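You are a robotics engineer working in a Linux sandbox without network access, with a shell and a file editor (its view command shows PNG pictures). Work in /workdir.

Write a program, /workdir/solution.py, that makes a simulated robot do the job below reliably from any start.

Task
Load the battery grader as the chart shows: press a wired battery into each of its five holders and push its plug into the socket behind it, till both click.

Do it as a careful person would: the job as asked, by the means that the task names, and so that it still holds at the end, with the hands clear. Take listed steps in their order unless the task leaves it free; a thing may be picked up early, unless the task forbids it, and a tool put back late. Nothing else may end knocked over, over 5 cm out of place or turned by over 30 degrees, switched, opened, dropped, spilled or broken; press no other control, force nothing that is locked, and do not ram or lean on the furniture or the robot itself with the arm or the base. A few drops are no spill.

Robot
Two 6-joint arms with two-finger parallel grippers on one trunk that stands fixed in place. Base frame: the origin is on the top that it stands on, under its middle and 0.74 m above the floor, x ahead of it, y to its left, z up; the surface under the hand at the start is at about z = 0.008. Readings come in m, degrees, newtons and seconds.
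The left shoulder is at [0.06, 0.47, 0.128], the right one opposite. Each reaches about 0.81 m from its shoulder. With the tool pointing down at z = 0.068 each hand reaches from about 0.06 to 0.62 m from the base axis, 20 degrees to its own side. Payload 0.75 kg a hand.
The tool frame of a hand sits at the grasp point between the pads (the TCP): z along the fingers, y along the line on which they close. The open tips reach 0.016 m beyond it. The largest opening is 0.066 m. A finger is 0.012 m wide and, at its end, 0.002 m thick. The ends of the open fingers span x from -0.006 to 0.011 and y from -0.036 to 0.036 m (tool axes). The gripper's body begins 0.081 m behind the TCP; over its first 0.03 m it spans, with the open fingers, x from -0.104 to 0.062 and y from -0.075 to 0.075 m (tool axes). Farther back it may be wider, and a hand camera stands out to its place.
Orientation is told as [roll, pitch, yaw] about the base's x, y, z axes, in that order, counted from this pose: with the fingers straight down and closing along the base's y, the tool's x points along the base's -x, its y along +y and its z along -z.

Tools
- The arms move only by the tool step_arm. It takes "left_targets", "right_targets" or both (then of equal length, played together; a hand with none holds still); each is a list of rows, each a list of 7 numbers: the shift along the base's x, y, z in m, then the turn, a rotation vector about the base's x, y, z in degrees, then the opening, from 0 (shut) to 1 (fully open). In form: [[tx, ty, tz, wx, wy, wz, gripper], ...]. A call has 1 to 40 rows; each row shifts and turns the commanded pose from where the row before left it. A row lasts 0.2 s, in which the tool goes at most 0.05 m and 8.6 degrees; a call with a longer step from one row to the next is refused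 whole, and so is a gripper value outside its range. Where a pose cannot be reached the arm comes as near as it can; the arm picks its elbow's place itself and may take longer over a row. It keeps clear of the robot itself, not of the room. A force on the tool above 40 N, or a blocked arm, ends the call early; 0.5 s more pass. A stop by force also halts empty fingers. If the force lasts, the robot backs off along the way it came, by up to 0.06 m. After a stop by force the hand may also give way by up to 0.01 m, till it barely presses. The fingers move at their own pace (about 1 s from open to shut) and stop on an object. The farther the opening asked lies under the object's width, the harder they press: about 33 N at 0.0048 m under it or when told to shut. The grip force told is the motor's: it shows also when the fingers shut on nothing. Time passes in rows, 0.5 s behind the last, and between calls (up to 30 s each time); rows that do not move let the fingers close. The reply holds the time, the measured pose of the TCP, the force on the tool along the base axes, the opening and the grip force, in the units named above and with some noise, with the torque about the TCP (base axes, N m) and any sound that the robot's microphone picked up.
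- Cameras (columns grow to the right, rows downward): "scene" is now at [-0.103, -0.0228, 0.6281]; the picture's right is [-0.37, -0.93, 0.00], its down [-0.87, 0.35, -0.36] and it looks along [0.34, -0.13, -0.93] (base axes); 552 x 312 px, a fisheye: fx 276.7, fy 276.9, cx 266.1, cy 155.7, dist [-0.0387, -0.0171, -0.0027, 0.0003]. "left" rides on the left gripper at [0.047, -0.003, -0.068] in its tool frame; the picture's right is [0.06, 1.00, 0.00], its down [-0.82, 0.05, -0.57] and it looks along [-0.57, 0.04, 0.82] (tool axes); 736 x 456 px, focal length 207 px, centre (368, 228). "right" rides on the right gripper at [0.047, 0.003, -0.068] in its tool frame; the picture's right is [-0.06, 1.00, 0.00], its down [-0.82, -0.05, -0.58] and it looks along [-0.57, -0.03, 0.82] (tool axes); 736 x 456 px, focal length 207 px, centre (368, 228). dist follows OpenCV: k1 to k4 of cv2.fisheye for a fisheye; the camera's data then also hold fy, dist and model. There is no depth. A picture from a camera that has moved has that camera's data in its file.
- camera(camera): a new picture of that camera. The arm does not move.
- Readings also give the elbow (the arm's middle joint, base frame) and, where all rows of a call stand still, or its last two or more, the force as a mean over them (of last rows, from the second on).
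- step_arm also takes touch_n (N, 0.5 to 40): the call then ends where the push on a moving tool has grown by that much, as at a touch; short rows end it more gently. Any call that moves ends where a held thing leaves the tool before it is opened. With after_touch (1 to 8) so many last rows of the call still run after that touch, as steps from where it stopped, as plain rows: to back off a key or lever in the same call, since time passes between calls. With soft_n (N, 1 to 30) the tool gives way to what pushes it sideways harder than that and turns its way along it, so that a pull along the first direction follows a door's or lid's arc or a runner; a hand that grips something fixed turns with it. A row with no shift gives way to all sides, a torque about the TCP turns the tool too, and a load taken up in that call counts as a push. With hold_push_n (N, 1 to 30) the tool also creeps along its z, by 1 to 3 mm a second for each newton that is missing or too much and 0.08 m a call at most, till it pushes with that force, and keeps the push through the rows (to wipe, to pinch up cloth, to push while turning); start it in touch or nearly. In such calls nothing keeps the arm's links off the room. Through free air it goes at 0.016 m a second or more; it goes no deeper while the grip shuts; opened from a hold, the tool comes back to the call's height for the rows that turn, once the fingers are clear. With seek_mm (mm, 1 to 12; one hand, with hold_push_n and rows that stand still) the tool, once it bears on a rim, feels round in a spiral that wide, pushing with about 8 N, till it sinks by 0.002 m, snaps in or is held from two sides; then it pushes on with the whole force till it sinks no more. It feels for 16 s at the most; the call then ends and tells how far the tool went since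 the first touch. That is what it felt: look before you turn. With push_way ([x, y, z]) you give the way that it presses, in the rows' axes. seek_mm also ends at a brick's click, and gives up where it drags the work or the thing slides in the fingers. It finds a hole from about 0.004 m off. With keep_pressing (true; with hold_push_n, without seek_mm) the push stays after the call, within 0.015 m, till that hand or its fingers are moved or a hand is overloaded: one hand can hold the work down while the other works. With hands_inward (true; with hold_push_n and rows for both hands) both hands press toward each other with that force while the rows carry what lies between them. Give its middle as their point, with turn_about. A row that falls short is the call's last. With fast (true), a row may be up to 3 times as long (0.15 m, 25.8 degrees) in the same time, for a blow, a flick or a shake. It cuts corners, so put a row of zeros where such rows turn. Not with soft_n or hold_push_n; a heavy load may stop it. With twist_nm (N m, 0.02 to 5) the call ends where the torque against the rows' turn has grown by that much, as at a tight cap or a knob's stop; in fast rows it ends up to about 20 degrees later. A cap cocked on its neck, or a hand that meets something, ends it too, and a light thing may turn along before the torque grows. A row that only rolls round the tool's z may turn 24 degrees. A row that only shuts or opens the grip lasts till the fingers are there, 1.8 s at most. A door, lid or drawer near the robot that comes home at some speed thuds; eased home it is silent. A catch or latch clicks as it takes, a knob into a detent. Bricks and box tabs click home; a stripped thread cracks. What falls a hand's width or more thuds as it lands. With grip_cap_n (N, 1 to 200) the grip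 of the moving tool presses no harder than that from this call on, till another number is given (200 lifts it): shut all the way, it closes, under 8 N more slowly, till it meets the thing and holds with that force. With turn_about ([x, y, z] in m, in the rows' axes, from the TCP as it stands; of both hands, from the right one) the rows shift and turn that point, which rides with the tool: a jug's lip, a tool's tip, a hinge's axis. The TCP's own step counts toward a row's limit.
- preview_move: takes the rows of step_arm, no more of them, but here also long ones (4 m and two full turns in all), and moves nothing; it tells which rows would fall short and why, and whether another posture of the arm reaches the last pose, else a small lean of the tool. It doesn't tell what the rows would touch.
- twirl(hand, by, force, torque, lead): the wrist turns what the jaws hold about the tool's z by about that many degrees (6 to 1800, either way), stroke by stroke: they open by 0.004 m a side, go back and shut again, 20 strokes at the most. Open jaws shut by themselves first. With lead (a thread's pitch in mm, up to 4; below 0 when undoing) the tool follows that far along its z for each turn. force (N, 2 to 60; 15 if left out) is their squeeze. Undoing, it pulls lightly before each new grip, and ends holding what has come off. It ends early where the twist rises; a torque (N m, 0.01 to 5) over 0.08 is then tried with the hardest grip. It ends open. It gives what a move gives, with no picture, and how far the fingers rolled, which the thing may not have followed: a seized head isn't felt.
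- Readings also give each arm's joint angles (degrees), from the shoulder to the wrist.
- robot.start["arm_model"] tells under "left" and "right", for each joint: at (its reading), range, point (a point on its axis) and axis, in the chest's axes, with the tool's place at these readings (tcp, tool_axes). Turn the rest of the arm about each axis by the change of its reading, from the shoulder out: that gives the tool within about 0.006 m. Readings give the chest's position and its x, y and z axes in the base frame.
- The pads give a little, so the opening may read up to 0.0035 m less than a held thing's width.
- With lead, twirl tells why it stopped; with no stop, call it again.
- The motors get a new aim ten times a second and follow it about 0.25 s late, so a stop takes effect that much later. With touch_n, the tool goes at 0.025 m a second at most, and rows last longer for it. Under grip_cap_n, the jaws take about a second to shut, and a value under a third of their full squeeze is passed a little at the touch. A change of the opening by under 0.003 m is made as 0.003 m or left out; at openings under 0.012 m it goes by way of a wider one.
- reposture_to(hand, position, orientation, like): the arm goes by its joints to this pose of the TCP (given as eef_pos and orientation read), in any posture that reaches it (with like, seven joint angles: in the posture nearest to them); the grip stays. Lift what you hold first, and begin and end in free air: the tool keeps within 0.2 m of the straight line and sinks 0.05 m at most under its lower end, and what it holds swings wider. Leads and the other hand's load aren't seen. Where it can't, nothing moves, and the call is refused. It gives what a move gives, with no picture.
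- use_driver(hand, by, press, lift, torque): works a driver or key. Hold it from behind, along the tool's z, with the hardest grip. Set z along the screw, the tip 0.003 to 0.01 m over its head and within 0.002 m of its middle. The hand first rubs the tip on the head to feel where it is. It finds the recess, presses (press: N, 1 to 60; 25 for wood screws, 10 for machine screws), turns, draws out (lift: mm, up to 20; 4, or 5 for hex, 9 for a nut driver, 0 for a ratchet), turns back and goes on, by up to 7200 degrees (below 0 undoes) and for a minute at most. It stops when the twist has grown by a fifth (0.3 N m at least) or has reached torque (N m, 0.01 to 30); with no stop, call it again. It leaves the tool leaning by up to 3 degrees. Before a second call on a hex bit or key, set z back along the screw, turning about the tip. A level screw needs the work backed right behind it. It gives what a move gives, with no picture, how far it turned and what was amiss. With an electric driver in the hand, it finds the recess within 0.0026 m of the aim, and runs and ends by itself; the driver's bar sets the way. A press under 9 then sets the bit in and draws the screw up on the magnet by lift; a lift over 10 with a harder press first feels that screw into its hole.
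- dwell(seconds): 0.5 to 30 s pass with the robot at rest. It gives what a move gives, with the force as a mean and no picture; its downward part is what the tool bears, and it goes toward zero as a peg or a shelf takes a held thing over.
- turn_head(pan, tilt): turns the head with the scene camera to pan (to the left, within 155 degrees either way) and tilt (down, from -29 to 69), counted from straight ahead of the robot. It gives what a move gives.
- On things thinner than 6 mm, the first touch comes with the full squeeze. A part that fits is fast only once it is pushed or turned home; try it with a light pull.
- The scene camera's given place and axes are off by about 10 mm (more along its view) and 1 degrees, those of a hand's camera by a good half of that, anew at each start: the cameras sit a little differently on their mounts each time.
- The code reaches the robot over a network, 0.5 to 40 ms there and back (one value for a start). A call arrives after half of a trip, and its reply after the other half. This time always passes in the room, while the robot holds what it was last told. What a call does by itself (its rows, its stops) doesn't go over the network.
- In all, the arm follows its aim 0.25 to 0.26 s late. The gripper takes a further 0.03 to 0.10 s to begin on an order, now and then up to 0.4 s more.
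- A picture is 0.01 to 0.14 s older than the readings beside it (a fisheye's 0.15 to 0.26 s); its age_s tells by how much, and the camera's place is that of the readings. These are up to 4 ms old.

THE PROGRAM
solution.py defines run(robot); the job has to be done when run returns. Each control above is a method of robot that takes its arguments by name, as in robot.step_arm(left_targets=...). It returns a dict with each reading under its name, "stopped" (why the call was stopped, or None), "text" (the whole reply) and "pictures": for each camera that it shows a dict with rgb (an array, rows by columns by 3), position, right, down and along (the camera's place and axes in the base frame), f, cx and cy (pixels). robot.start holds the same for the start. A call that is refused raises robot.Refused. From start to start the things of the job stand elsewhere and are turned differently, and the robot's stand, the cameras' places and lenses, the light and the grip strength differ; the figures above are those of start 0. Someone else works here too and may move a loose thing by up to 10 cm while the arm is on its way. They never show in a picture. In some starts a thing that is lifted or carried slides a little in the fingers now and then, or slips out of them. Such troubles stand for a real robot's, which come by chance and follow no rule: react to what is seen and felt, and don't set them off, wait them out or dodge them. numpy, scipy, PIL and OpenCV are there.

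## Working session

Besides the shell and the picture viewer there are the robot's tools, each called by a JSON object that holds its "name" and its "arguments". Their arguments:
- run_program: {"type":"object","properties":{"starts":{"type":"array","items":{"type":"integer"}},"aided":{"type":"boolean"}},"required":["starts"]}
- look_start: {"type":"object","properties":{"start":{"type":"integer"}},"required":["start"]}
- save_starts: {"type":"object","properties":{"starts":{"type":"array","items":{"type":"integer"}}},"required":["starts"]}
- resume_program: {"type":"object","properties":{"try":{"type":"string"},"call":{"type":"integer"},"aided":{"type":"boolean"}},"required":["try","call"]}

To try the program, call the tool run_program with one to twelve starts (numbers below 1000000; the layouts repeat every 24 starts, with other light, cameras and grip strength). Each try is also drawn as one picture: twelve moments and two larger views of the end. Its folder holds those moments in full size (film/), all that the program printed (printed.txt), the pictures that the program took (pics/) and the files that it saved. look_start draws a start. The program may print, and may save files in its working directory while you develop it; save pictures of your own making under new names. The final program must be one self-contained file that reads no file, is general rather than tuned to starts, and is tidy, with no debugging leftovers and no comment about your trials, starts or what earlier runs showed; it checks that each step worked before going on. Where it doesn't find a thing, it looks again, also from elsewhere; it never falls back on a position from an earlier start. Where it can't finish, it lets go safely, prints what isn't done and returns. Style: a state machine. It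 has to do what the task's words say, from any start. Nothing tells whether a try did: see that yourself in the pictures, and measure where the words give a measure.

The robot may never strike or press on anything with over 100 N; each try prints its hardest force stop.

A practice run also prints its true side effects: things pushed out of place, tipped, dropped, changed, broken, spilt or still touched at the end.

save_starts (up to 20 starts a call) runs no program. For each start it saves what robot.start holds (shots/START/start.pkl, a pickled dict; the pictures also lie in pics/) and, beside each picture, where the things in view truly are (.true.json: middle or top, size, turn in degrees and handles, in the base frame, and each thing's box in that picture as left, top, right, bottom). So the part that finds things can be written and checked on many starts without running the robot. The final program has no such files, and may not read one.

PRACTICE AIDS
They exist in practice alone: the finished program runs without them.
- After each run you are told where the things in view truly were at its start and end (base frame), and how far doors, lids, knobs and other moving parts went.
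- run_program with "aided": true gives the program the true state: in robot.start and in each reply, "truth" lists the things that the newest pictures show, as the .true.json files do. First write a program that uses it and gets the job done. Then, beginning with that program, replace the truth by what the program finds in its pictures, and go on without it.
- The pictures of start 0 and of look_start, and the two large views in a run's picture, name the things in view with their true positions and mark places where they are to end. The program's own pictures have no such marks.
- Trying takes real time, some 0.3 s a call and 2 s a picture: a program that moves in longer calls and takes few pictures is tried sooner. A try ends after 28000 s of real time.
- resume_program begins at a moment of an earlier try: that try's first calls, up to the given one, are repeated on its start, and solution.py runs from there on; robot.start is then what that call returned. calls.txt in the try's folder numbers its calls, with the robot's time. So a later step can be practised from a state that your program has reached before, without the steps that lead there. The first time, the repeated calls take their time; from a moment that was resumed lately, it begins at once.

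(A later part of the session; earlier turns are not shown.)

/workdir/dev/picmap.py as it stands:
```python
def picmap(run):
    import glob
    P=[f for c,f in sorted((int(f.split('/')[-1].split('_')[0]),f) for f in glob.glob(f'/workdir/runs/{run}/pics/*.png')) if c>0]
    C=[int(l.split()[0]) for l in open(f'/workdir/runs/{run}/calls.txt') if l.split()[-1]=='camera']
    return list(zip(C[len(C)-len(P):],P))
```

{"name": "run_program", "arguments": {"starts": [600024,600026,600027,600028,600029,600031,600032,600033,600034]}}

```text
start 600024: the program ran to its end; ended at 796 s after 764 calls; force stops 0; side effects: none; picture: runs/114_start600024/film.png
truly, at the start (base frame, m): red battery lead middle [0.414, 0.308, 0.003]; wired battery middle [0.315, 0.32, 0.009], turned -101.0 degrees; white lead plug middle [0.491, 0.286, 0.004], turned -101.0 degrees; red battery lead middle [0.394, 0.238, 0.003]; wired battery middle [0.296, 0.263, 0.009], turned -99.0 degrees; white lead plug middle [0.474, 0.236, 0.004], turned -99.0 degrees; red battery lead middle [0.24, 0.18, 0.003]; wired battery middle [0.147, 0.142, 0.009], turned -72.0 degrees; white lead plug middle [0.318, 0.197, 0.004], turned -72.0 degrees; red battery lead middle [0.464, -0.386, 0.003]; wired battery middle [0.364, -0.386, 0.009], turned -85.0 degrees; white lead plug middle [0.543, -0.369, 0.004], turned -85.0 degrees; red battery lead middle [0.284, -0.376, 0.003]; wired battery middle [0.197, -0.326, 0.009], turned -125.0 degrees; white lead plug middle [0.344, -0.429, 0.004], turned -125.0 degrees; loading chart middle [0.658, -0.058, 0.133], turned -88.0 degrees
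truly, at the end (base frame, m): red battery lead middle [0.402, 0.068, 0.021]; wired battery middle [0.33, 0.052, 0.021], turned -90.0 degrees; white lead plug middle [0.45, 0.052, 0.034], turned -90.0 degrees; red battery lead middle [0.405, -0.029, 0.021]; wired battery middle [0.329, -0.014, 0.021], turned -90.0 degrees; white lead plug middle [0.45, -0.014, 0.034], turned -91.0 degrees; red battery lead middle [0.402, -0.063, 0.022]; wired battery middle [0.33, -0.08, 0.021], turned -90.0 degrees; white lead plug middle [0.45, -0.08, 0.034], turned -90.0 degrees; red battery lead middle [0.401, -0.23, 0.022]; wired battery middle [0.329, -0.212, 0.021], turned -90.0 degrees; white lead plug middle [0.45, -0.212, 0.034], turned -90.0 degrees; red battery lead middle [0.406, -0.132, 0.021]; wired battery middle [0.33, -0.146, 0.021], turned -90.0 degrees; white lead plug middle [0.45, -0.146, 0.034], turned -90.0 degrees

start 600026: the program ran to its end; ended at 1146 s after 1061 calls; force stops 0; side effects: none; picture: runs/114_start600026/film.png
truly, at the start (base frame, m): red battery lead middle [0.308, 0.378, 0.003]; wired battery middle [0.208, 0.382, 0.009], turned -96.0 degrees; white lead plug middle [0.387, 0.362, 0.004], turned -96.0 degrees; red battery lead middle [0.3, 0.28, 0.003]; wired battery middle [0.207, 0.317, 0.009], turned -106.0 degrees; white lead plug middle [0.379, 0.267, 0.004], turned -106.0 degrees; red battery lead middle [0.369, 0.23, 0.003]; wired battery middle [0.27, 0.245, 0.009], turned -103.0 degrees; white lead plug middle [0.445, 0.203, 0.004], turned -103.0 degrees; red battery lead middle [0.284, -0.257, 0.006]; wired battery middle [0.229, -0.251, 0.009], turned -8.0 degrees; white lead plug middle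 [0.348, -0.302, 0.004], turned -80.0 degrees; red battery lead middle [0.435, -0.415, 0.003]; wired battery middle [0.336, -0.43, 0.009], turned -86.0 degrees; white lead plug middle [0.515, -0.419, 0.004], turned -86.0 degrees; loading chart middle [0.669, -0.025, 0.133], turned -89.0 degrees
truly, at the end (base frame, m): red battery lead middle [0.401, 0.118, 0.021]; wired battery middle [0.329, 0.102, 0.021], turned -90.0 degrees; white lead plug middle [0.45, 0.102, 0.034], turned -90.0 degrees; red battery lead middle [0.404, 0.021, 0.021]; wired battery middle [0.329, 0.036, 0.021], turned -90.0 degrees; white lead plug middle [0.45, 0.036, 0.034], turned -90.0 degrees; red battery lead middle [0.401, -0.013, 0.022]; wired battery middle [0.33, -0.03, 0.021], turned -90.0 degrees; white lead plug middle [0.45, -0.03, 0.034], turned -90.0 degrees; red battery lead middle [0.399, -0.161, 0.033]; wired battery middle [0.331, -0.162, 0.021], turned 90.0 degrees; white lead plug middle [0.45, -0.162, 0.034], turned 90.0 degrees; red battery lead middle [0.406, -0.082, 0.021]; wired battery middle [0.331, -0.096, 0.021], turned -90.0 degrees; white lead plug middle [0.45, -0.096, 0.034], turned -90.0 degrees

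start 600027: the program ran to its end; ended at 853 s after 802 calls; force stops 0; side effects: none; picture: runs/114_start600027/film.png
truly, at the start (base frame, m): red battery lead middle [0.471, 0.33, 0.003]; wired battery middle [0.38, 0.371, 0.009], turned -118.0 degrees; white lead plug middle [0.538, 0.287, 0.004], turned -118.0 degrees; red battery lead middle [0.402, 0.258, 0.004]; wired battery middle [0.307, 0.29, 0.009], turned -103.0 degrees; white lead plug middle [0.482, 0.248, 0.004], turned -103.0 degrees; red battery lead middle [0.359, 0.248, 0.003]; wired battery middle [0.266, 0.212, 0.009], turned -73.0 degrees; white lead plug middle [0.438, 0.263, 0.004], turned -73.0 degrees; red battery lead middle [0.424, -0.305, 0.003]; wired battery middle [0.337, -0.254, 0.009], turned -115.0 degrees; white lead plug middle [0.5, -0.33, 0.004], turned -115.0 degrees; red battery lead middle [0.3, -0.361, 0.003]; wired battery middle [0.207, -0.397, 0.009], turned -74.0 degrees; white lead plug middle [0.379, -0.347, 0.004], turned -74.0 degrees; loading chart middle [0.663, -0.048, 0.133], turned -92.0 degrees
truly, at the end (base frame, m): red battery lead middle [0.402, 0.118, 0.021]; wired battery middle [0.33, 0.102, 0.021], turned -90.0 degrees; white lead plug middle [0.45, 0.102, 0.034], turned -89.0 degrees; red battery lead middle [0.403, -0.045, 0.021]; wired battery middle [0.329, -0.03, 0.021], turned -90.0 degrees; white lead plug middle [0.449, -0.03, 0.034], turned -90.0 degrees; red battery lead middle [0.402, 0.053, 0.021]; wired battery middle [0.33, 0.036, 0.021], turned -90.0 degrees; white lead plug middle [0.45, 0.036, 0.034], turned -90.0 degrees; red battery lead middle [0.401, -0.114, 0.022]; wired battery middle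 [0.33, -0.096, 0.021], turned -90.0 degrees; white lead plug middle [0.45, -0.096, 0.034], turned -90.0 degrees; red battery lead middle [0.404, -0.147, 0.022]; wired battery middle [0.329, -0.162, 0.021], turned -90.0 degrees; white lead plug middle [0.45, -0.162, 0.034], turned -90.0 degrees
PICK_CELL: the fingers do not get around it

start 600028: the program ran to its end; ended at 821 s after 776 calls; force stops 0; side effects: none; picture: runs/114_start600028/film.png
truly, at the start (base frame, m): red battery lead middle [0.411, 0.363, 0.003]; wired battery middle [0.312, 0.349, 0.009], turned -86.0 degrees; red battery lead middle [0.308, 0.304, 0.003]; wired battery middle [0.227, 0.363, 0.009], turned -121.0 degrees; white lead plug middle [0.381, 0.271, 0.004], turned -121.0 degrees; red battery lead middle [0.386, 0.226, 0.003]; wired battery middle [0.289, 0.252, 0.009], turned -109.0 degrees; white lead plug middle [0.459, 0.192, 0.004], turned -109.0 degrees; red battery lead middle [0.212, -0.234, 0.003]; wired battery middle [0.128, -0.178, 0.009], turned -118.0 degrees; white lead plug middle [0.286, -0.263, 0.004], turned -118.0 degrees; red battery lead middle [0.306, -0.376, 0.003]; wired battery middle [0.213, -0.415, 0.009], turned -72.0 degrees; white lead plug middle [0.384, -0.36, 0.004], turned -72.0 degrees; loading chart middle [0.665, -0.045, 0.133], turned -92.0 degrees
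truly, at the end (base frame, m): red battery lead middle [0.402, 0.052, 0.021]; wired battery middle [0.33, 0.036, 0.021], turned -90.0 degrees; white lead plug middle [0.45, 0.036, 0.034], turned -90.0 degrees; red battery lead middle [0.405, 0.087, 0.021]; wired battery middle [0.331, 0.102, 0.021], turned -90.0 degrees; white lead plug middle [0.45, 0.102, 0.034], turned -90.0 degrees; red battery lead middle [0.402, -0.013, 0.021]; wired battery middle [0.331, -0.03, 0.021], turned -90.0 degrees; white lead plug middle [0.45, -0.03, 0.034], turned -90.0 degrees; red battery lead middle [0.401, -0.114, 0.021]; wired battery middle [0.33, -0.096, 0.021], turned -90.0 degrees; white lead plug middle [0.45, -0.096, 0.034], turned -90.0 degrees; red battery lead middle [0.405, -0.147, 0.021]; wired battery middle [0.33, -0.162, 0.021], turned -90.0 degrees; white lead plug middle [0.45, -0.162, 0.034], turned -90.0 degrees
PICK_CELL: the fingers do not get around it

start 600029: the program ran to its end; ended at 785 s after 760 calls; force stops 0; side effects: none; picture: runs/114_start600029/film.png
truly, at the start (base frame, m): red battery lead middle [0.346, 0.331, 0.003]; wired battery middle [0.245, 0.332, 0.009], turned -94.0 degrees; white lead plug middle [0.424, 0.318, 0.004], turned -94.0 degrees; red battery lead middle [0.39, 0.27, 0.003]; wired battery middle [0.29, 0.267, 0.009], turned -83.0 degrees; white lead plug middle [0.468, 0.288, 0.004], turned -83.0 degrees; red battery lead middle [0.307, 0.157, 0.003]; wired battery middle [0.232, 0.091, 0.009], turned -53.0 degrees; white lead plug middle [0.376, 0.198, 0.004], turned -53.0 degrees; red battery lead middle [0.279, -0.335, 0.003]; wired battery middle [0.192, -0.285, 0.009],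 turned -114.0 degrees; white lead plug middle [0.355, -0.36, 0.004], turned -114.0 degrees; red battery lead middle [0.318, -0.431, 0.003]; wired battery middle [0.219, -0.449, 0.009], turned -85.0 degrees; white lead plug middle [0.398, -0.433, 0.004], turned -85.0 degrees; loading chart middle [0.669, -0.08, 0.133], turned -90.0 degrees
truly, at the end (base frame, m): red battery lead middle [0.402, 0.068, 0.021]; wired battery middle [0.33, 0.052, 0.021], turned -90.0 degrees; white lead plug middle [0.45, 0.052, 0.034], turned -90.0 degrees; red battery lead middle [0.405, -0.029, 0.021]; wired battery middle [0.33, -0.014, 0.021], turned -90.0 degrees; white lead plug middle [0.45, -0.014, 0.034], turned -90.0 degrees; red battery lead middle [0.401, -0.063, 0.022]; wired battery middle [0.33, -0.08, 0.021], turned -90.0 degrees; white lead plug middle [0.45, -0.08, 0.034], turned -90.0 degrees; red battery lead middle [0.4, -0.164, 0.022]; wired battery middle [0.329, -0.146, 0.021], turned -90.0 degrees; white lead plug middle [0.449, -0.146, 0.034], turned -90.0 degrees; red battery lead middle [0.405, -0.198, 0.022]; wired battery middle [0.33, -0.212, 0.021], turned -90.0 degrees; white lead plug middle [0.45, -0.212, 0.034], turned -90.0 degrees

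start 600031: the program ran to its end; ended at 828 s after 745 calls; force stops 0; side effects: none; picture: runs/114_start600031/film.png
truly, at the start (base frame, m): red battery lead middle [0.309, 0.29, 0.003]; wired battery middle [0.209, 0.295, 0.009], turned -97.0 degrees; white lead plug middle [0.387, 0.273, 0.004], turned -97.0 degrees; wired battery middle [0.019, 0.219, 0.009], turned -95.0 degrees; white lead plug middle [0.197, 0.203, 0.004], turned -95.0 degrees; red battery lead middle [0.17, 0.16, 0.003]; wired battery middle [0.069, 0.159, 0.009], turned -94.0 degrees; white lead plug middle [0.248, 0.146, 0.004], turned -94.0 degrees; red battery lead middle [0.128, -0.301, 0.003]; wired battery middle [0.123, -0.273, 0.009], turned 95.0 degrees; white lead plug middle [0.208, -0.302, 0.004], turned -79.0 degrees; red battery lead middle [0.327, -0.385, 0.003]; wired battery middle [0.228, -0.4, 0.009], turned -86.0 degrees; white lead plug middle [0.407, -0.389, 0.004], turned -86.0 degrees; loading chart middle [0.506, -0.09, 0.133], turned -91.0 degrees
truly, at the end (base frame, m): red battery lead middle [0.252, 0.068, 0.021]; wired battery middle [0.18, 0.052, 0.021], turned -90.0 degrees; white lead plug middle [0.3, 0.052, 0.034], turned -89.0 degrees; red battery lead middle [0.255, -0.029, 0.021]; wired battery middle [0.18, -0.014, 0.021], turned -90.0 degrees; white lead plug middle [0.3, -0.014, 0.034], turned -90.0 degrees; red battery lead middle [0.251, -0.063, 0.023]; wired battery middle [0.181, -0.08, 0.021], turned -90.0 degrees; white lead plug middle [0.3, -0.08, 0.034], turned -90.0 degrees; red battery lead middle [0.242, -0.194, 0.023]; wired battery middle [0.18, -0.212, 0.021], turned -90.0 degrees; white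 lead plug middle [0.3, -0.212, 0.034], turned -90.0 degrees; red battery lead middle [0.255, -0.131, 0.021]; wired battery middle [0.18, -0.146, 0.021], turned -90.0 degrees; white lead plug middle [0.3, -0.146, 0.034], turned -90.0 degrees; lanyard box middle [0.55, 0.66, 0.038], turned -92.0 degrees

start 600032: the program ran to its end; ended at 774 s after 725 calls; force stops 0; side effects: none; picture: runs/114_start600032/film.png
truly, at the start (base frame, m): red battery lead middle [0.379, 0.392, 0.003]; wired battery middle [0.285, 0.358, 0.009], turned -74.0 degrees; white lead plug middle [0.457, 0.407, 0.004], turned -74.0 degrees; red battery lead middle [0.314, 0.286, 0.003]; wired battery middle [0.215, 0.271, 0.009], turned -76.0 degrees; white lead plug middle [0.39, 0.315, 0.004], turned -76.0 degrees; red battery lead middle [0.265, 0.227, 0.003]; wired battery middle [0.165, 0.226, 0.009], turned -94.0 degrees; white lead plug middle [0.344, 0.213, 0.004], turned -94.0 degrees; red battery lead middle [0.418, -0.305, 0.003]; wired battery middle [0.321, -0.28, 0.009], turned -99.0 degrees; red battery lead middle [0.262, -0.299, 0.003]; wired battery middle [0.169, -0.274, 0.009], turned -116.0 degrees; white lead plug middle [0.328, -0.338, 0.004], turned -119.0 degrees; loading chart middle [0.614, -0.048, 0.133], turned -91.0 degrees
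truly, at the end (base frame, m): red battery lead middle [0.351, 0.118, 0.021]; wired battery middle [0.279, 0.102, 0.021], turned -90.0 degrees; white lead plug middle [0.4, 0.102, 0.034], turned -90.0 degrees; red battery lead middle [0.355, 0.021, 0.021]; wired battery middle [0.28, 0.036, 0.021], turned -90.0 degrees; white lead plug middle [0.4, 0.036, 0.034], turned -90.0 degrees; red battery lead middle [0.35, -0.013, 0.022]; wired battery middle [0.279, -0.03, 0.021], turned -90.0 degrees; white lead plug middle [0.4, -0.03, 0.034], turned -90.0 degrees; red battery lead middle [0.351, -0.18, 0.021]; wired battery middle [0.279, -0.162, 0.021], turned -90.0 degrees; white lead plug middle [0.4, -0.162, 0.034], turned -90.0 degrees; red battery lead middle [0.353, -0.078, 0.021]; wired battery middle [0.281, -0.096, 0.021], turned -90.0 degrees; white lead plug middle [0.4, -0.096, 0.034], turned -90.0 degrees

start 600033: the program ran to its end; ended at 871 s after 811 calls; force stops 0; side effects: none; picture: runs/114_start600033/film.png
truly, at the start (base frame, m): red battery lead middle [0.38, 0.262, 0.006]; wired battery middle [0.285, 0.301, 0.009], turned -105.0 degrees; white lead plug middle [0.454, 0.225, 0.004], turned -113.0 degrees; red battery lead middle [0.353, 0.264, 0.003]; wired battery middle [0.256, 0.24, 0.009], turned -71.0 degrees; white lead plug middle [0.425, 0.3, 0.004], turned -71.0 degrees; red battery lead middle [0.232, 0.204, 0.005]; wired battery middle [0.175, 0.156, 0.009], turned 8.0 degrees; white lead plug middle [0.315, 0.208, 0.004], turned -85.0 degrees; red battery lead middle [0.21, -0.311, 0.003]; wired battery middle [0.121, -0.265, 0.009], turned -112.0 degrees; white lead plug middle [0.287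, -0.332, 0.004], turned -112.0 degrees; red battery lead middle [0.367, -0.399, 0.003]; wired battery middle [0.293, -0.467, 0.009], turned -53.0 degrees; white lead plug middle [0.436, -0.358, 0.004], turned -53.0 degrees; loading chart middle [0.608, -0.043, 0.133], turned -90.0 degrees
truly, at the end (base frame, m): red battery lead middle [0.357, -0.082, 0.022]; wired battery middle [0.281, -0.08, 0.021], turned -90.0 degrees; white lead plug middle [0.4, -0.08, 0.034], turned -90.0 degrees; red battery lead middle [0.355, -0.029, 0.021]; wired battery middle [0.28, -0.014, 0.021], turned -90.0 degrees; white lead plug middle [0.4, -0.014, 0.034], turned -90.0 degrees; red battery lead middle [0.345, 0.052, 0.033]; wired battery middle [0.28, 0.052, 0.021], turned -90.0 degrees; white lead plug middle [0.4, 0.052, 0.034], turned -89.0 degrees; red battery lead middle [0.351, -0.164, 0.021]; wired battery middle [0.28, -0.146, 0.021], turned -90.0 degrees; white lead plug middle [0.4, -0.146, 0.034], turned -90.0 degrees; red battery lead middle [0.355, -0.198, 0.021]; wired battery middle [0.28, -0.212, 0.021], turned -90.0 degrees; white lead plug middle [0.4, -0.212, 0.034], turned -89.0 degrees

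start 600034: the program ran to its end; ended at 872 s after 810 calls; force stops 0; side effects: none; picture: runs/114_start600034/film.png
truly, at the start (base frame, m): red battery lead middle [0.268, 0.368, 0.003]; wired battery middle [0.168, 0.367, 0.009], turned -94.0 degrees; white lead plug middle [0.348, 0.356, 0.004], turned -94.0 degrees; red battery lead middle [0.273, 0.175, 0.003]; wired battery middle [0.173, 0.182, 0.009], turned -89.0 degrees; white lead plug middle [0.353, 0.186, 0.004], turned -89.0 degrees; red battery lead middle [0.374, 0.22, 0.003]; wired battery middle [0.275, 0.235, 0.009], turned -103.0 degrees; white lead plug middle [0.45, 0.195, 0.004], turned -103.0 degrees; red battery lead middle [0.409, -0.334, 0.006]; wired battery middle [0.311, -0.296, 0.009], turned -114.0 degrees; white lead plug middle [0.489, -0.36, 0.004], turned -104.0 degrees; red battery lead middle [0.476, -0.387, 0.003]; wired battery middle [0.376, -0.395, 0.009], turned -90.0 degrees; loading chart middle [0.658, 0.004, 0.133], turned -91.0 degrees
truly, at the end (base frame, m): red battery lead middle [0.401, 0.119, 0.021]; wired battery middle [0.33, 0.102, 0.021], turned -90.0 degrees; white lead plug middle [0.45, 0.102, 0.034], turned -90.0 degrees; red battery lead middle [0.404, -0.045, 0.021]; wired battery middle [0.329, -0.03, 0.021], turned -90.0 degrees; white lead plug middle [0.449, -0.03, 0.034], turned -90.0 degrees; red battery lead middle [0.402, 0.053, 0.021]; wired battery middle [0.331, 0.036, 0.021], turned -90.0 degrees; white lead plug middle [0.45, 0.036, 0.034], turned -90.0 degrees; red battery lead middle [0.407, -0.097, 0.024]; wired battery middle [0.329, -0.096, 0.021], turned -90.0 degrees; white lead plug middle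 [0.45, -0.096, 0.034], turned -90.0 degrees; red battery lead middle [0.404, -0.147, 0.021]; wired battery middle [0.329, -0.162, 0.021], turned -90.0 degrees; white lead plug middle [0.45, -0.162, 0.034], turned -90.0 degrees
TOUCH_PANEL: the fingers hold the plug too near to its nose
```

```bash
cd /workdir && awk '{print $4}' runs/113_start600030/calls.txt | sort | uniq -c; cat dev/seq.py | head -30; python3 dev/seq.py 113_start600030 | head -60 | cut -c1-200
```

```text
    136 camera
    119 preview_move
    588 step_arm
      7 turn_head
import sys
exec(open('/workdir/dev/picmap.py').read())
run=sys.argv[1]; P=dict(picmap(run)); s='0  '
for l in open(f'/workdir/runs/{run}/calls.txt'):
    n=int(l.split()[0]); k=l.split()[3]
    if n%100==0: s+=f'\n{n} '
    s+='!' if len(l.split())>4 else {'step_arm':'.','preview_move':'p','turn_head':'h','reposture_to':'U'}.get(k) or P[n].split('_')[-1][0].upper()
print(s)
0  ..hS.L.L.L.L...R.R.R.R..hSp.Rp.Rp.Rp.Rp.Rp.Rp.Rp.Rp.Rp.R..p.Lp.Lp.Lp.Lp.Lp.Lp.Lp.Lp.Lp.Lp.Lp.Lp.Lp.
100 Lp.L..p.R.R.........R.R................hSp.L..L.......L.L.................hSp.R...R..........R.R....
200 .......................hSpppppppp.L...L.........L.L.............................hSppppppppppp......h
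300 Sp.Lp.Lp.Lp.Lp.L.ppppppppppp.L.L.......L.L....................p.Lp.L.p.Lp.Lp.Lp..L....L........L....
400 ..........L.......................p.Lp.L.p.Lp.Lp.Lp..L....L......L...............L..................
500 .............p.Rp.R.p.Rp.Rp.Rp..R...................p.Rp.R.p.Rp.Rp.Rp..R......R.........R...........
600 ...........R........................p.Lp.Lp.Lp.Lp.Lp..L...L.........L..............L................
700 .........p.Lp.Lp.Lp.Lp.Lp..L..L..........L..............L..........................p.Lp.Lp.Lp.L.p.Lp
800 .Lp.Lp.L.p.Lp.L.p.Lp.Lp.Lp.Lp.Lp.L..p.Rp.R.p.Rp.R..
```

{"name": "run_program", "arguments": {"starts": [600035,600039,600041,600042,600043,600045,600046,600047]}}

```text
start 600035: the program ran to its end; ended at 1729 s after 1904 calls; force stops 0; side effects: none; picture: runs/115_start600035/film.png
truly, at the start (base frame, m): red battery lead middle [0.215, 0.314, 0.003]; wired battery middle [0.116, 0.302, 0.009], turned -87.0 degrees; white lead plug middle [0.295, 0.312, 0.004], turned -87.0 degrees; red battery lead middle [0.219, 0.252, 0.003]; wired battery middle [0.119, 0.265, 0.009], turned -92.0 degrees; white lead plug middle [0.299, 0.259, 0.004], turned -92.0 degrees; red battery lead middle [0.227, 0.168, 0.003]; wired battery middle [0.13, 0.144, 0.009], turned -81.0 degrees; white lead plug middle [0.307, 0.173, 0.004], turned -81.0 degrees; red battery lead middle [0.42, -0.376, 0.003]; wired battery middle [0.344, -0.31, 0.009], turned -125.0 degrees; red battery lead middle [0.261, -0.435, 0.003]; wired battery middle [0.174, -0.383, 0.009], turned -126.0 degrees; white lead plug middle [0.32, -0.488, 0.004], turned -126.0 degrees; loading chart middle [0.616, -0.156, 0.133], turned -92.0 degrees
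truly, at the end (base frame, m): red battery lead middle [0.351, 0.068, 0.021]; wired battery middle [0.279, 0.052, 0.021], turned -90.0 degrees; white lead plug middle [0.4, 0.052, 0.034], turned -89.0 degrees; red battery lead middle [0.352, -0.23, 0.021]; wired battery middle [0.281, -0.212, 0.021], turned -90.0 degrees; white lead plug middle [0.4, -0.212, 0.034], turned -90.0 degrees; red battery lead middle [0.362, -0.069, 0.044]; wired battery middle [0.268, -0.08, 0.024], turned -103.0 degrees; white lead plug middle [0.437, -0.066, 0.073], turned -50.0 degrees; red battery lead middle [0.374, -0.093, 0.051]; wired battery middle [0.276, -0.08, 0.042], turned -88.0 degrees; white lead plug middle [0.452, -0.087, 0.069], turned -101.0 degrees; red battery lead middle [0.354, -0.131, 0.02]; wired battery middle [0.28, -0.146, 0.021], turned -90.0 degrees; white lead plug middle [0.4, -0.146, 0.034], turned -90.0 degrees
PRESS_CELL: the battery did not click into its holder
PRESS_CELL: the battery does not get over its holder
PRESS_CELL: the battery did not click into its holder
PRESS_CELL: the battery did not click into its holder
CHOOSE: no loose battery and its lead can be made out
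CHOOSE: no loose battery and its lead can be made out
CHOOSE: no loose battery and its lead can be made out
CHOOSE: no loose battery and its lead can be made out
CHOOSE: no loose battery and its lead can be made out
CHOOSE: no loose battery and its lead can be made out
CHOOSE: no loose battery and its lead can be made out
CHOOSE: no loose battery and its lead can be made out
CHOOSE: no loose battery and its lead can be made out
CHOOSE: no loose battery and its lead can be made out
CHOOSE: no loose battery and its lead can be made out
CHOOSE: no loose battery and its lead can be made out
CHOOSE: no loose battery and its lead can be made out
CHOOSE: no loose battery and its lead can be made out
CHOOSE: no loose battery and its lead can be made out
CHOOSE: no loose battery and its lead can be made out
CHOOSE: no loose battery and its lead can be made out
CHOOSE: no loose battery and its lead can be made out
CHOOSE: no loose battery and its lead can be made out
CHOOSE: no loose battery and its lead can be made out
PICK_PLUG: the plug is no longer where it was
PICK_PLUG: the plug is no longer where it was
Not done: CH 2 has no battery.
Not done: CH 3 has no battery.

start 600039: the program ran to its end; ended at 856 s after 773 calls; force stops 0; side effects: none; picture: runs/115_start600039/film.png
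truly, at the start (base frame, m): red battery lead middle [0.178, 0.278, 0.003]; wired battery middle [0.09, 0.23, 0.009], turned -66.0 degrees; white lead plug middle [0.254, 0.304, 0.004], turned -66.0 degrees; red battery lead middle [0.326, 0.229, 0.003]; wired battery middle [0.226, 0.236, 0.009], turned -89.0 degrees; white lead plug middle [0.405, 0.24, 0.004], turned -89.0 degrees; red battery lead middle [0.294, 0.202, 0.003]; wired battery middle [0.195, 0.189, 0.009], turned -87.0 degrees; white lead plug middle [0.374, 0.199, 0.004], turned -87.0 degrees; red battery lead middle [0.237, -0.347, 0.003]; wired battery middle [0.142, -0.318, 0.009], turned -102.0 degrees; white lead plug middle [0.317, -0.354, 0.004], turned -102.0 degrees; red battery lead middle [0.433, -0.428, 0.003]; wired battery middle [0.336, -0.405, 0.009], turned -108.0 degrees; loading chart middle [0.61, -0.115, 0.133], turned -93.0 degrees
truly, at the end (base frame, m): red battery lead middle [0.351, 0.002, 0.021]; wired battery middle [0.281, -0.014, 0.021], turned -90.0 degrees; white lead plug middle [0.4, -0.014, 0.034], turned -90.0 degrees; red battery lead middle [0.356, 0.037, 0.021]; wired battery middle [0.281, 0.052, 0.021], turned -90.0 degrees; white lead plug middle [0.4, 0.052, 0.034], turned -90.0 degrees; red battery lead middle [0.351, -0.063, 0.021]; wired battery middle [0.28, -0.08, 0.021], turned -90.0 degrees; white lead plug middle [0.4, -0.08, 0.034], turned -90.0 degrees; red battery lead middle [0.351, -0.164, 0.023]; wired battery middle [0.281, -0.146, 0.021], turned -90.0 degrees; white lead plug middle [0.4, -0.146, 0.034], turned -90.0 degrees; red battery lead middle [0.355, -0.197, 0.021]; wired battery middle [0.279, -0.212, 0.021], turned -90.0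 degrees; white lead plug middle [0.4, -0.212, 0.034], turned -90.0 degrees

start 600041: the program ran to its end; ended at 848 s after 814 calls; force stops 0; side effects: none; picture: runs/115_start600041/film.png
truly, at the start (base frame, m): red battery lead middle [0.23, 0.396, 0.003]; wired battery middle [0.151, 0.334, 0.009], turned -56.0 degrees; white lead plug middle [0.3, 0.435, 0.004], turned -56.0 degrees; red battery lead middle [0.302, 0.229, 0.003]; wired battery middle [0.208, 0.264, 0.009], turned -115.0 degrees; white lead plug middle [0.37, 0.188, 0.004], turned -115.0 degrees; red battery lead middle [0.356, 0.278, 0.022]; wired battery middle [0.28, 0.289, 0.009], turned -102.0 degrees; white lead plug middle [0.41, 0.289, 0.004], turned -98.0 degrees; red battery lead middle [0.28, -0.309, 0.003]; wired battery middle [0.18, -0.314, 0.009], turned -82.0 degrees; white lead plug middle [0.358, -0.288, 0.004], turned -82.0 degrees; red battery lead middle [0.409, -0.415, 0.003]; wired battery middle [0.309, -0.413, 0.009], turned -96.0 degrees; loading chart middle [0.671, 0.082, 0.133], turned -91.0 degrees
truly, at the end (base frame, m): red battery lead middle [0.402, 0.051, 0.022]; wired battery middle [0.331, 0.036, 0.021], turned -90.0 degrees; white lead plug middle [0.45, 0.036, 0.034], turned -90.0 degrees; red battery lead middle [0.401, -0.014, 0.022]; wired battery middle [0.329, -0.03, 0.021], turned -90.0 degrees; white lead plug middle [0.45, -0.03, 0.034], turned -90.0 degrees; red battery lead middle [0.397, 0.092, 0.042]; wired battery middle [0.33, 0.102, 0.021], turned -90.0 degrees; white lead plug middle [0.45, 0.102, 0.034], turned -90.0 degrees; red battery lead middle [0.401, -0.114, 0.022]; wired battery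 middle [0.329, -0.096, 0.021], turned -90.0 degrees; white lead plug middle [0.45, -0.096, 0.034], turned -90.0 degrees; red battery lead middle [0.406, -0.148, 0.021]; wired battery middle [0.33, -0.162, 0.021], turned -90.0 degrees; white lead plug middle [0.45, -0.162, 0.034], turned -90.0 degrees

start 600042: the program ran to its end; ended at 848 s after 771 calls; force stops 0; side effects: none; picture: runs/115_start600042/film.png
truly, at the start (base frame, m): red battery lead middle [0.262, 0.335, 0.003]; wired battery middle [0.17, 0.297, 0.009], turned -72.0 degrees; white lead plug middle [0.34, 0.353, 0.004], turned -72.0 degrees; red battery lead middle [0.364, 0.223, 0.003]; wired battery middle [0.271, 0.259, 0.009], turned -106.0 degrees; white lead plug middle [0.444, 0.211, 0.004], turned -106.0 degrees; red battery lead middle [0.368, 0.23, 0.004]; wired battery middle [0.286, 0.172, 0.009], turned -59.0 degrees; white lead plug middle [0.441, 0.264, 0.004], turned -59.0 degrees; red battery lead middle [0.206, -0.335, 0.003]; wired battery middle [0.107, -0.317, 0.009], turned -95.0 degrees; white lead plug middle [0.286, -0.332, 0.004], turned -95.0 degrees; red battery lead middle [0.355, -0.434, 0.003]; wired battery middle [0.258, -0.459, 0.009], turned -80.0 degrees; white lead plug middle [0.435, -0.429, 0.004], turned -80.0 degrees; loading chart middle [0.614, -0.143, 0.133], turned -92.0 degrees
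truly, at the end (base frame, m): red battery lead middle [0.351, 0.068, 0.022]; wired battery middle [0.279, 0.052, 0.021], turned -90.0 degrees; white lead plug middle [0.4, 0.052, 0.034], turned -89.0 degrees; red battery lead middle [0.355, -0.03, 0.021]; wired battery middle [0.28, -0.014, 0.021], turned -90.0 degrees; white lead plug middle [0.4, -0.014, 0.034], turned -90.0 degrees; red battery lead middle [0.351, -0.063, 0.022]; wired battery middle [0.281, -0.08, 0.021], turned -90.0 degrees; white lead plug middle [0.4, -0.08, 0.034], turned -90.0 degrees; red battery lead middle [0.351, -0.164, 0.022]; wired battery middle [0.28, -0.146, 0.021], turned -90.0 degrees; white lead plug middle [0.4, -0.146, 0.034], turned -90.0 degrees; red battery lead middle [0.354, -0.197, 0.021]; wired battery middle [0.279, -0.212, 0.021], turned -90.0 degrees; white lead plug middle [0.4, -0.212, 0.034], turned -90.0 degrees

start 600043: the program ran to its end; ended at 930 s after 846 calls; force stops 0; side effects: none; picture: runs/115_start600043/film.png
truly, at the start (base frame, m): red battery lead middle [0.414, 0.379, 0.003]; wired battery middle [0.322, 0.339, 0.009], turned -71.0 degrees; white lead plug middle [0.491, 0.399, 0.004], turned -71.0 degrees; red battery lead middle [0.315, 0.269, 0.003]; wired battery middle [0.215, 0.274, 0.009], turned -87.0 degrees; white lead plug middle [0.394, 0.283, 0.004], turned -87.0 degrees; red battery lead middle [0.336, 0.162, 0.003]; wired battery middle [0.242, 0.129, 0.009], turned -75.0 degrees; white lead plug middle [0.415, 0.174, 0.004], turned -75.0 degrees; red battery lead middle [0.188, -0.323, 0.003]; wired battery middle [0.092, -0.295, 0.009], turned -101.0 degrees; white lead plug middle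 [0.268, -0.329, 0.004], turned -101.0 degrees; red battery lead middle [0.359, -0.356, 0.003]; wired battery middle [0.276, -0.411, 0.009], turned -61.0 degrees; white lead plug middle [0.433, -0.325, 0.004], turned -61.0 degrees; loading chart middle [0.61, -0.07, 0.133], turned -90.0 degrees
truly, at the end (base frame, m): red battery lead middle [0.352, 0.068, 0.021]; wired battery middle [0.279, 0.052, 0.021], turned -90.0 degrees; white lead plug middle [0.4, 0.052, 0.034], turned -90.0 degrees; red battery lead middle [0.355, -0.029, 0.022]; wired battery middle [0.28, -0.014, 0.021], turned -90.0 degrees; white lead plug middle [0.4, -0.014, 0.034], turned -91.0 degrees; red battery lead middle [0.351, -0.063, 0.021]; wired battery middle [0.28, -0.08, 0.021], turned -90.0 degrees; white lead plug middle [0.4, -0.08, 0.034], turned -90.0 degrees; red battery lead middle [0.351, -0.164, 0.022]; wired battery middle [0.279, -0.146, 0.021], turned -90.0 degrees; white lead plug middle [0.4, -0.146, 0.034], turned -90.0 degrees; red battery lead middle [0.355, -0.197, 0.021]; wired battery middle [0.28, -0.212, 0.021], turned -90.0 degrees; white lead plug middle [0.4, -0.212, 0.034], turned -90.0 degrees; lanyard box middle [0.65, 0.66, 0.038], turned -92.0 degrees
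PRESS_CELL: the battery did not click into its holder

start 600045: the program ran to its end; ended at 1048 s after 967 calls; force stops 0; side effects: none; picture: runs/115_start600045/film.png
truly, at the start (base frame, m): wired battery middle [-0.055, 0.268, 0.009], turned -74.0 degrees; red battery lead middle [0.113, 0.309, 0.003]; wired battery middle [0.02, 0.347, 0.009], turned -107.0 degrees; white lead plug middle [0.192, 0.296, 0.004], turned -107.0 degrees; wired battery middle [-0.016, 0.163, 0.009], turned -72.0 degrees; white lead plug middle [0.154, 0.218, 0.004], turned -72.0 degrees; red battery lead middle [0.068, -0.219, 0.003]; wired battery middle [-0.02, -0.171, 0.009], turned -114.0 degrees; white lead plug middle [0.145, -0.243, 0.004], turned -114.0 degrees; red battery lead middle [0.126, -0.265, 0.003]; wired battery middle [0.027, -0.26, 0.009], turned -88.0 degrees; white lead plug middle [0.206, -0.255, 0.004], turned -88.0 degrees; loading chart middle [0.453, -0.012, 0.133], turned -90.0 degrees
truly, at the end (base frame, m): red battery lead middle [0.203, 0.118, 0.021]; wired battery middle [0.131, 0.102, 0.021], turned -90.0 degrees; white lead plug middle [0.25, 0.102, 0.034], turned -90.0 degrees; red battery lead middle [0.203, 0.019, 0.021]; wired battery middle [0.131, 0.036, 0.021], turned -90.0 degrees; white lead plug middle [0.25, 0.036, 0.034], turned -91.0 degrees; red battery lead middle [0.201, -0.012, 0.023]; wired battery middle [0.131, -0.03, 0.021], turned -90.0 degrees; white lead plug middle [0.25, -0.03, 0.034], turned -90.0 degrees; red battery lead middle [0.201, -0.114, 0.023]; wired battery middle [0.131, -0.096, 0.021], turned -90.0 degrees; white lead plug middle [0.25, -0.096, 0.034], turned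 -90.0 degrees; red battery lead middle [0.202, -0.178, 0.021]; wired battery middle [0.131, -0.162, 0.021], turned -90.0 degrees; white lead plug middle [0.25, -0.162, 0.034], turned -90.0 degrees; lanyard box middle [0.5, 0.71, 0.038], turned -92.0 degrees
PRESS_CELL: the battery did not click into its holder

start 600046: the program ran to its end; ended at 775 s after 753 calls; force stops 0; side effects: none; picture: runs/115_start600046/film.png
truly, at the start (base frame, m): red battery lead middle [0.292, 0.378, 0.003]; wired battery middle [0.193, 0.387, 0.009], turned -99.0 degrees; white lead plug middle [0.37, 0.358, 0.004], turned -99.0 degrees; red battery lead middle [0.391, 0.299, 0.003]; wired battery middle [0.293, 0.279, 0.009], turned -73.0 degrees; white lead plug middle [0.464, 0.331, 0.004], turned -73.0 degrees; red battery lead middle [0.254, 0.195, 0.003]; wired battery middle [0.16, 0.161, 0.009], turned -75.0 degrees; white lead plug middle [0.333, 0.207, 0.004], turned -75.0 degrees; red battery lead middle [0.294, -0.312, 0.003]; wired battery middle [0.194, -0.315, 0.009], turned -83.0 degrees; red battery lead middle [0.354, -0.291, 0.007]; wired battery middle [0.28, -0.306, 0.011], turned -48.0 degrees; white lead plug middle [0.41, -0.309, 0.004], turned -60.0 degrees; loading chart middle [0.658, -0.048, 0.133], turned -91.0 degrees
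truly, at the end (base frame, m): red battery lead middle [0.401, 0.118, 0.021]; wired battery middle [0.329, 0.102, 0.021], turned -90.0 degrees; white lead plug middle [0.45, 0.102, 0.034], turned -89.0 degrees; red battery lead middle [0.406, 0.021, 0.021]; wired battery middle [0.331, 0.036, 0.021], turned -90.0 degrees; white lead plug middle [0.45, 0.036, 0.034], turned -90.0 degrees; red battery lead middle [0.401, -0.013, 0.021]; wired battery middle [0.329, -0.03, 0.021], turned -90.0 degrees; white lead plug middle [0.45, -0.03, 0.034], turned -90.0 degrees; red battery lead middle [0.401, -0.113, 0.021]; wired battery middle [0.329, -0.096, 0.021], turned -90.0 degrees; white lead plug middle [0.45, -0.096, 0.034], turned -91.0 degrees; red battery lead middle [0.408, -0.155, 0.024]; wired battery middle [0.329, -0.162, 0.021], turned -90.0 degrees; white lead plug middle [0.45, -0.162, 0.034], turned -90.0 degrees

start 600047: the program ran to its end; ended at 1019 s after 980 calls; force stops 0; side effects: none; picture: runs/115_start600047/film.png
truly, at the start (base frame, m): red battery lead middle [0.483, 0.322, 0.003]; wired battery middle [0.385, 0.34, 0.009], turned -104.0 degrees; white lead plug middle [0.559, 0.296, 0.004], turned -104.0 degrees; red battery lead middle [0.418, 0.192, 0.004]; wired battery middle [0.321, 0.219, 0.009], turned -110.0 degrees; white lead plug middle [0.489, 0.157, 0.004], turned -110.0 degrees; red battery lead middle [0.471, 0.211, 0.003]; wired battery middle [0.387, 0.156, 0.009], turned -62.0 degrees; white lead plug middle [0.545, 0.241, 0.004], turned -62.0 degrees; red battery lead middle [0.294, -0.285, 0.003]; wired battery middle [0.197, -0.261, 0.009], turned -99.0 degrees; white lead plug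 middle [0.374, -0.289, 0.004], turned -99.0 degrees; red battery lead middle [0.364, -0.428, 0.003]; wired battery middle [0.264, -0.433, 0.009], turned -92.0 degrees; white lead plug middle [0.444, -0.441, 0.004], turned -92.0 degrees; loading chart middle [0.655, -0.091, 0.133], turned -89.0 degrees
truly, at the end (base frame, m): red battery lead middle [0.402, 0.002, 0.021]; wired battery middle [0.33, -0.014, 0.021], turned -90.0 degrees; white lead plug middle [0.45, -0.014, 0.034], turned -90.0 degrees; red battery lead middle [0.401, 0.068, 0.027]; wired battery middle [0.331, 0.052, 0.021], turned -90.0 degrees; white lead plug middle [0.45, 0.052, 0.034], turned -90.0 degrees; red battery lead middle [0.401, -0.063, 0.021]; wired battery middle [0.33, -0.08, 0.021], turned -90.0 degrees; white lead plug middle [0.45, -0.08, 0.034], turned -90.0 degrees; red battery lead middle [0.401, -0.164, 0.022]; wired battery middle [0.329, -0.146, 0.021], turned -90.0 degrees; white lead plug middle [0.45, -0.146, 0.034], turned -90.0 degrees; red battery lead middle [0.405, -0.197, 0.021]; wired battery middle [0.33, -0.212, 0.021], turned -90.0 degrees; white lead plug middle [0.45, -0.212, 0.034], turned -90.0 degrees
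```

```bash
cd /workdir && for r in 114_start600027 114_start600028 113_start600040 109_start600003 109_start600004; do echo $r; python3 dev/seq.py $r | head -4; done
```

```text
114_start600027
0  ..hS.L.L.L.L...R.R.R.R..hSp.Rp.Rp.Rp.Rp.Rp.Rp.Rp.Rp.Rp.R..p.Lp.Lp.Lp.Lp.Lp.Lp.Lp.Lp.Lp.Lp.Lp.Lp.Lp.
100 Lp.L..p.R..R...........R.R.................hSp.L.L......L.L........................hSp.L...L.......L
200 .L....................hSp.R...R........hSp.Rp.Rp.Rp.Rp.R..p.L..L......L.L.................hSppp.R...
300 R..........R.R..................p.Lp.Lp.Lp.Lp.Lp..L.L........L...............L......................
114_start600028
0  ..hS.L.L.L.L...R.R.R.R..hSp.Rp.Rp.Rp.Rp.Rp.Rp.Rp.Rp.Rp.R..p.Lp.Lp.Lp.Lp.Lp.Lp.Lp.Lp.Lp.Lp.Lp.Lp.Lp.
100 Lp.L..p.R...R.........R.R...................hSp.L..L........L.L.................hSp.L..L...........L
200 .L................hSp.R...R.......hSp.Rp.Rp.Rp.Rp.R..p.L..L........L.L.....................hSppp.R..
300 R......R.R...................p.Lp.Lp.Lp.Lp.Lp.Lp.Lp.Lp..L...L........L..............L...............
113_start600040
0  ..hS.L.L.L.L...R.R.R.R..hSp.Rp.Rp.Rp.Rp.Rp.Rp.Rp.Rp.Rp.R..p.Lp.Lp.Lp.Lp.Lp.Lp.Lp.Lp.Lp.Lp.Lp.Lp.Lp.
100 Lp.Lp.Lp.Lp.Lp.Lp.Lp.L..p.R.R.......R.R.................hSp.Lp.Lp.Lp.Lp.L.p.L.L..........L.L........
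200 ........hSp.L.L......L.L.....................hSp.R...R........hSp.Rp.Rp.Rp.Rp.R..p.L..L......L.L....
300 .............hSppp.R...R...........R.R..................p.Lp.Lp.Lp.Lp.L..p..R..........R..p.Lp.Lp.Lp
109_start600003
0  ..hS.L.L.L.L...R.R.R.R..hSp.Rp.Rp.Rp.Rp.Rp.Rp.Rp.Rp.Rp.R..p.Lp.Lp.Lp.Lp.Lp.Lp.Lp.Lp.Lp.Lp.Lp.Lp.Lp.
100 Lp.L..p.R.R........R.R.................hSp.L..L........L.L.................hSp.L..L........L.L......
200 ............hSp.R..R.........hSp.Rp.Rp.Rp.Rp.R..p.L...L.......L.L.................hSppp.R.R......R.R
300 .....................p.Lp.Lp.Lp.Lp.Lp..L.L.......L..............L........................p.Lp.Lp.Lp.
109_start600004
0  ..hS.L.L.L.L...R.R.R.R.R.R..hSp.Rp.Rp.Rp.Rp.Rp.Rp.Rp.Rp.Rp.R..p.Lp.Lp.Lp.Lp.Lp.Lp.Lp.Lp.Lp.Lp.Lp.Lp
100 .Lp.Lp.L..p.R.R........R.R............................hSp.L..L........L.L..........................h
200 Sp.L...L..........L.L.................hSp.R..R.........hSp.Rp.Rp.Rp.Rp.R..p.L.L.........L.L.........
300 ....................hSppp.R.R........R.R....................p.Lp.Lp.Lp.Lp.Lp..L.L.....L.............
```

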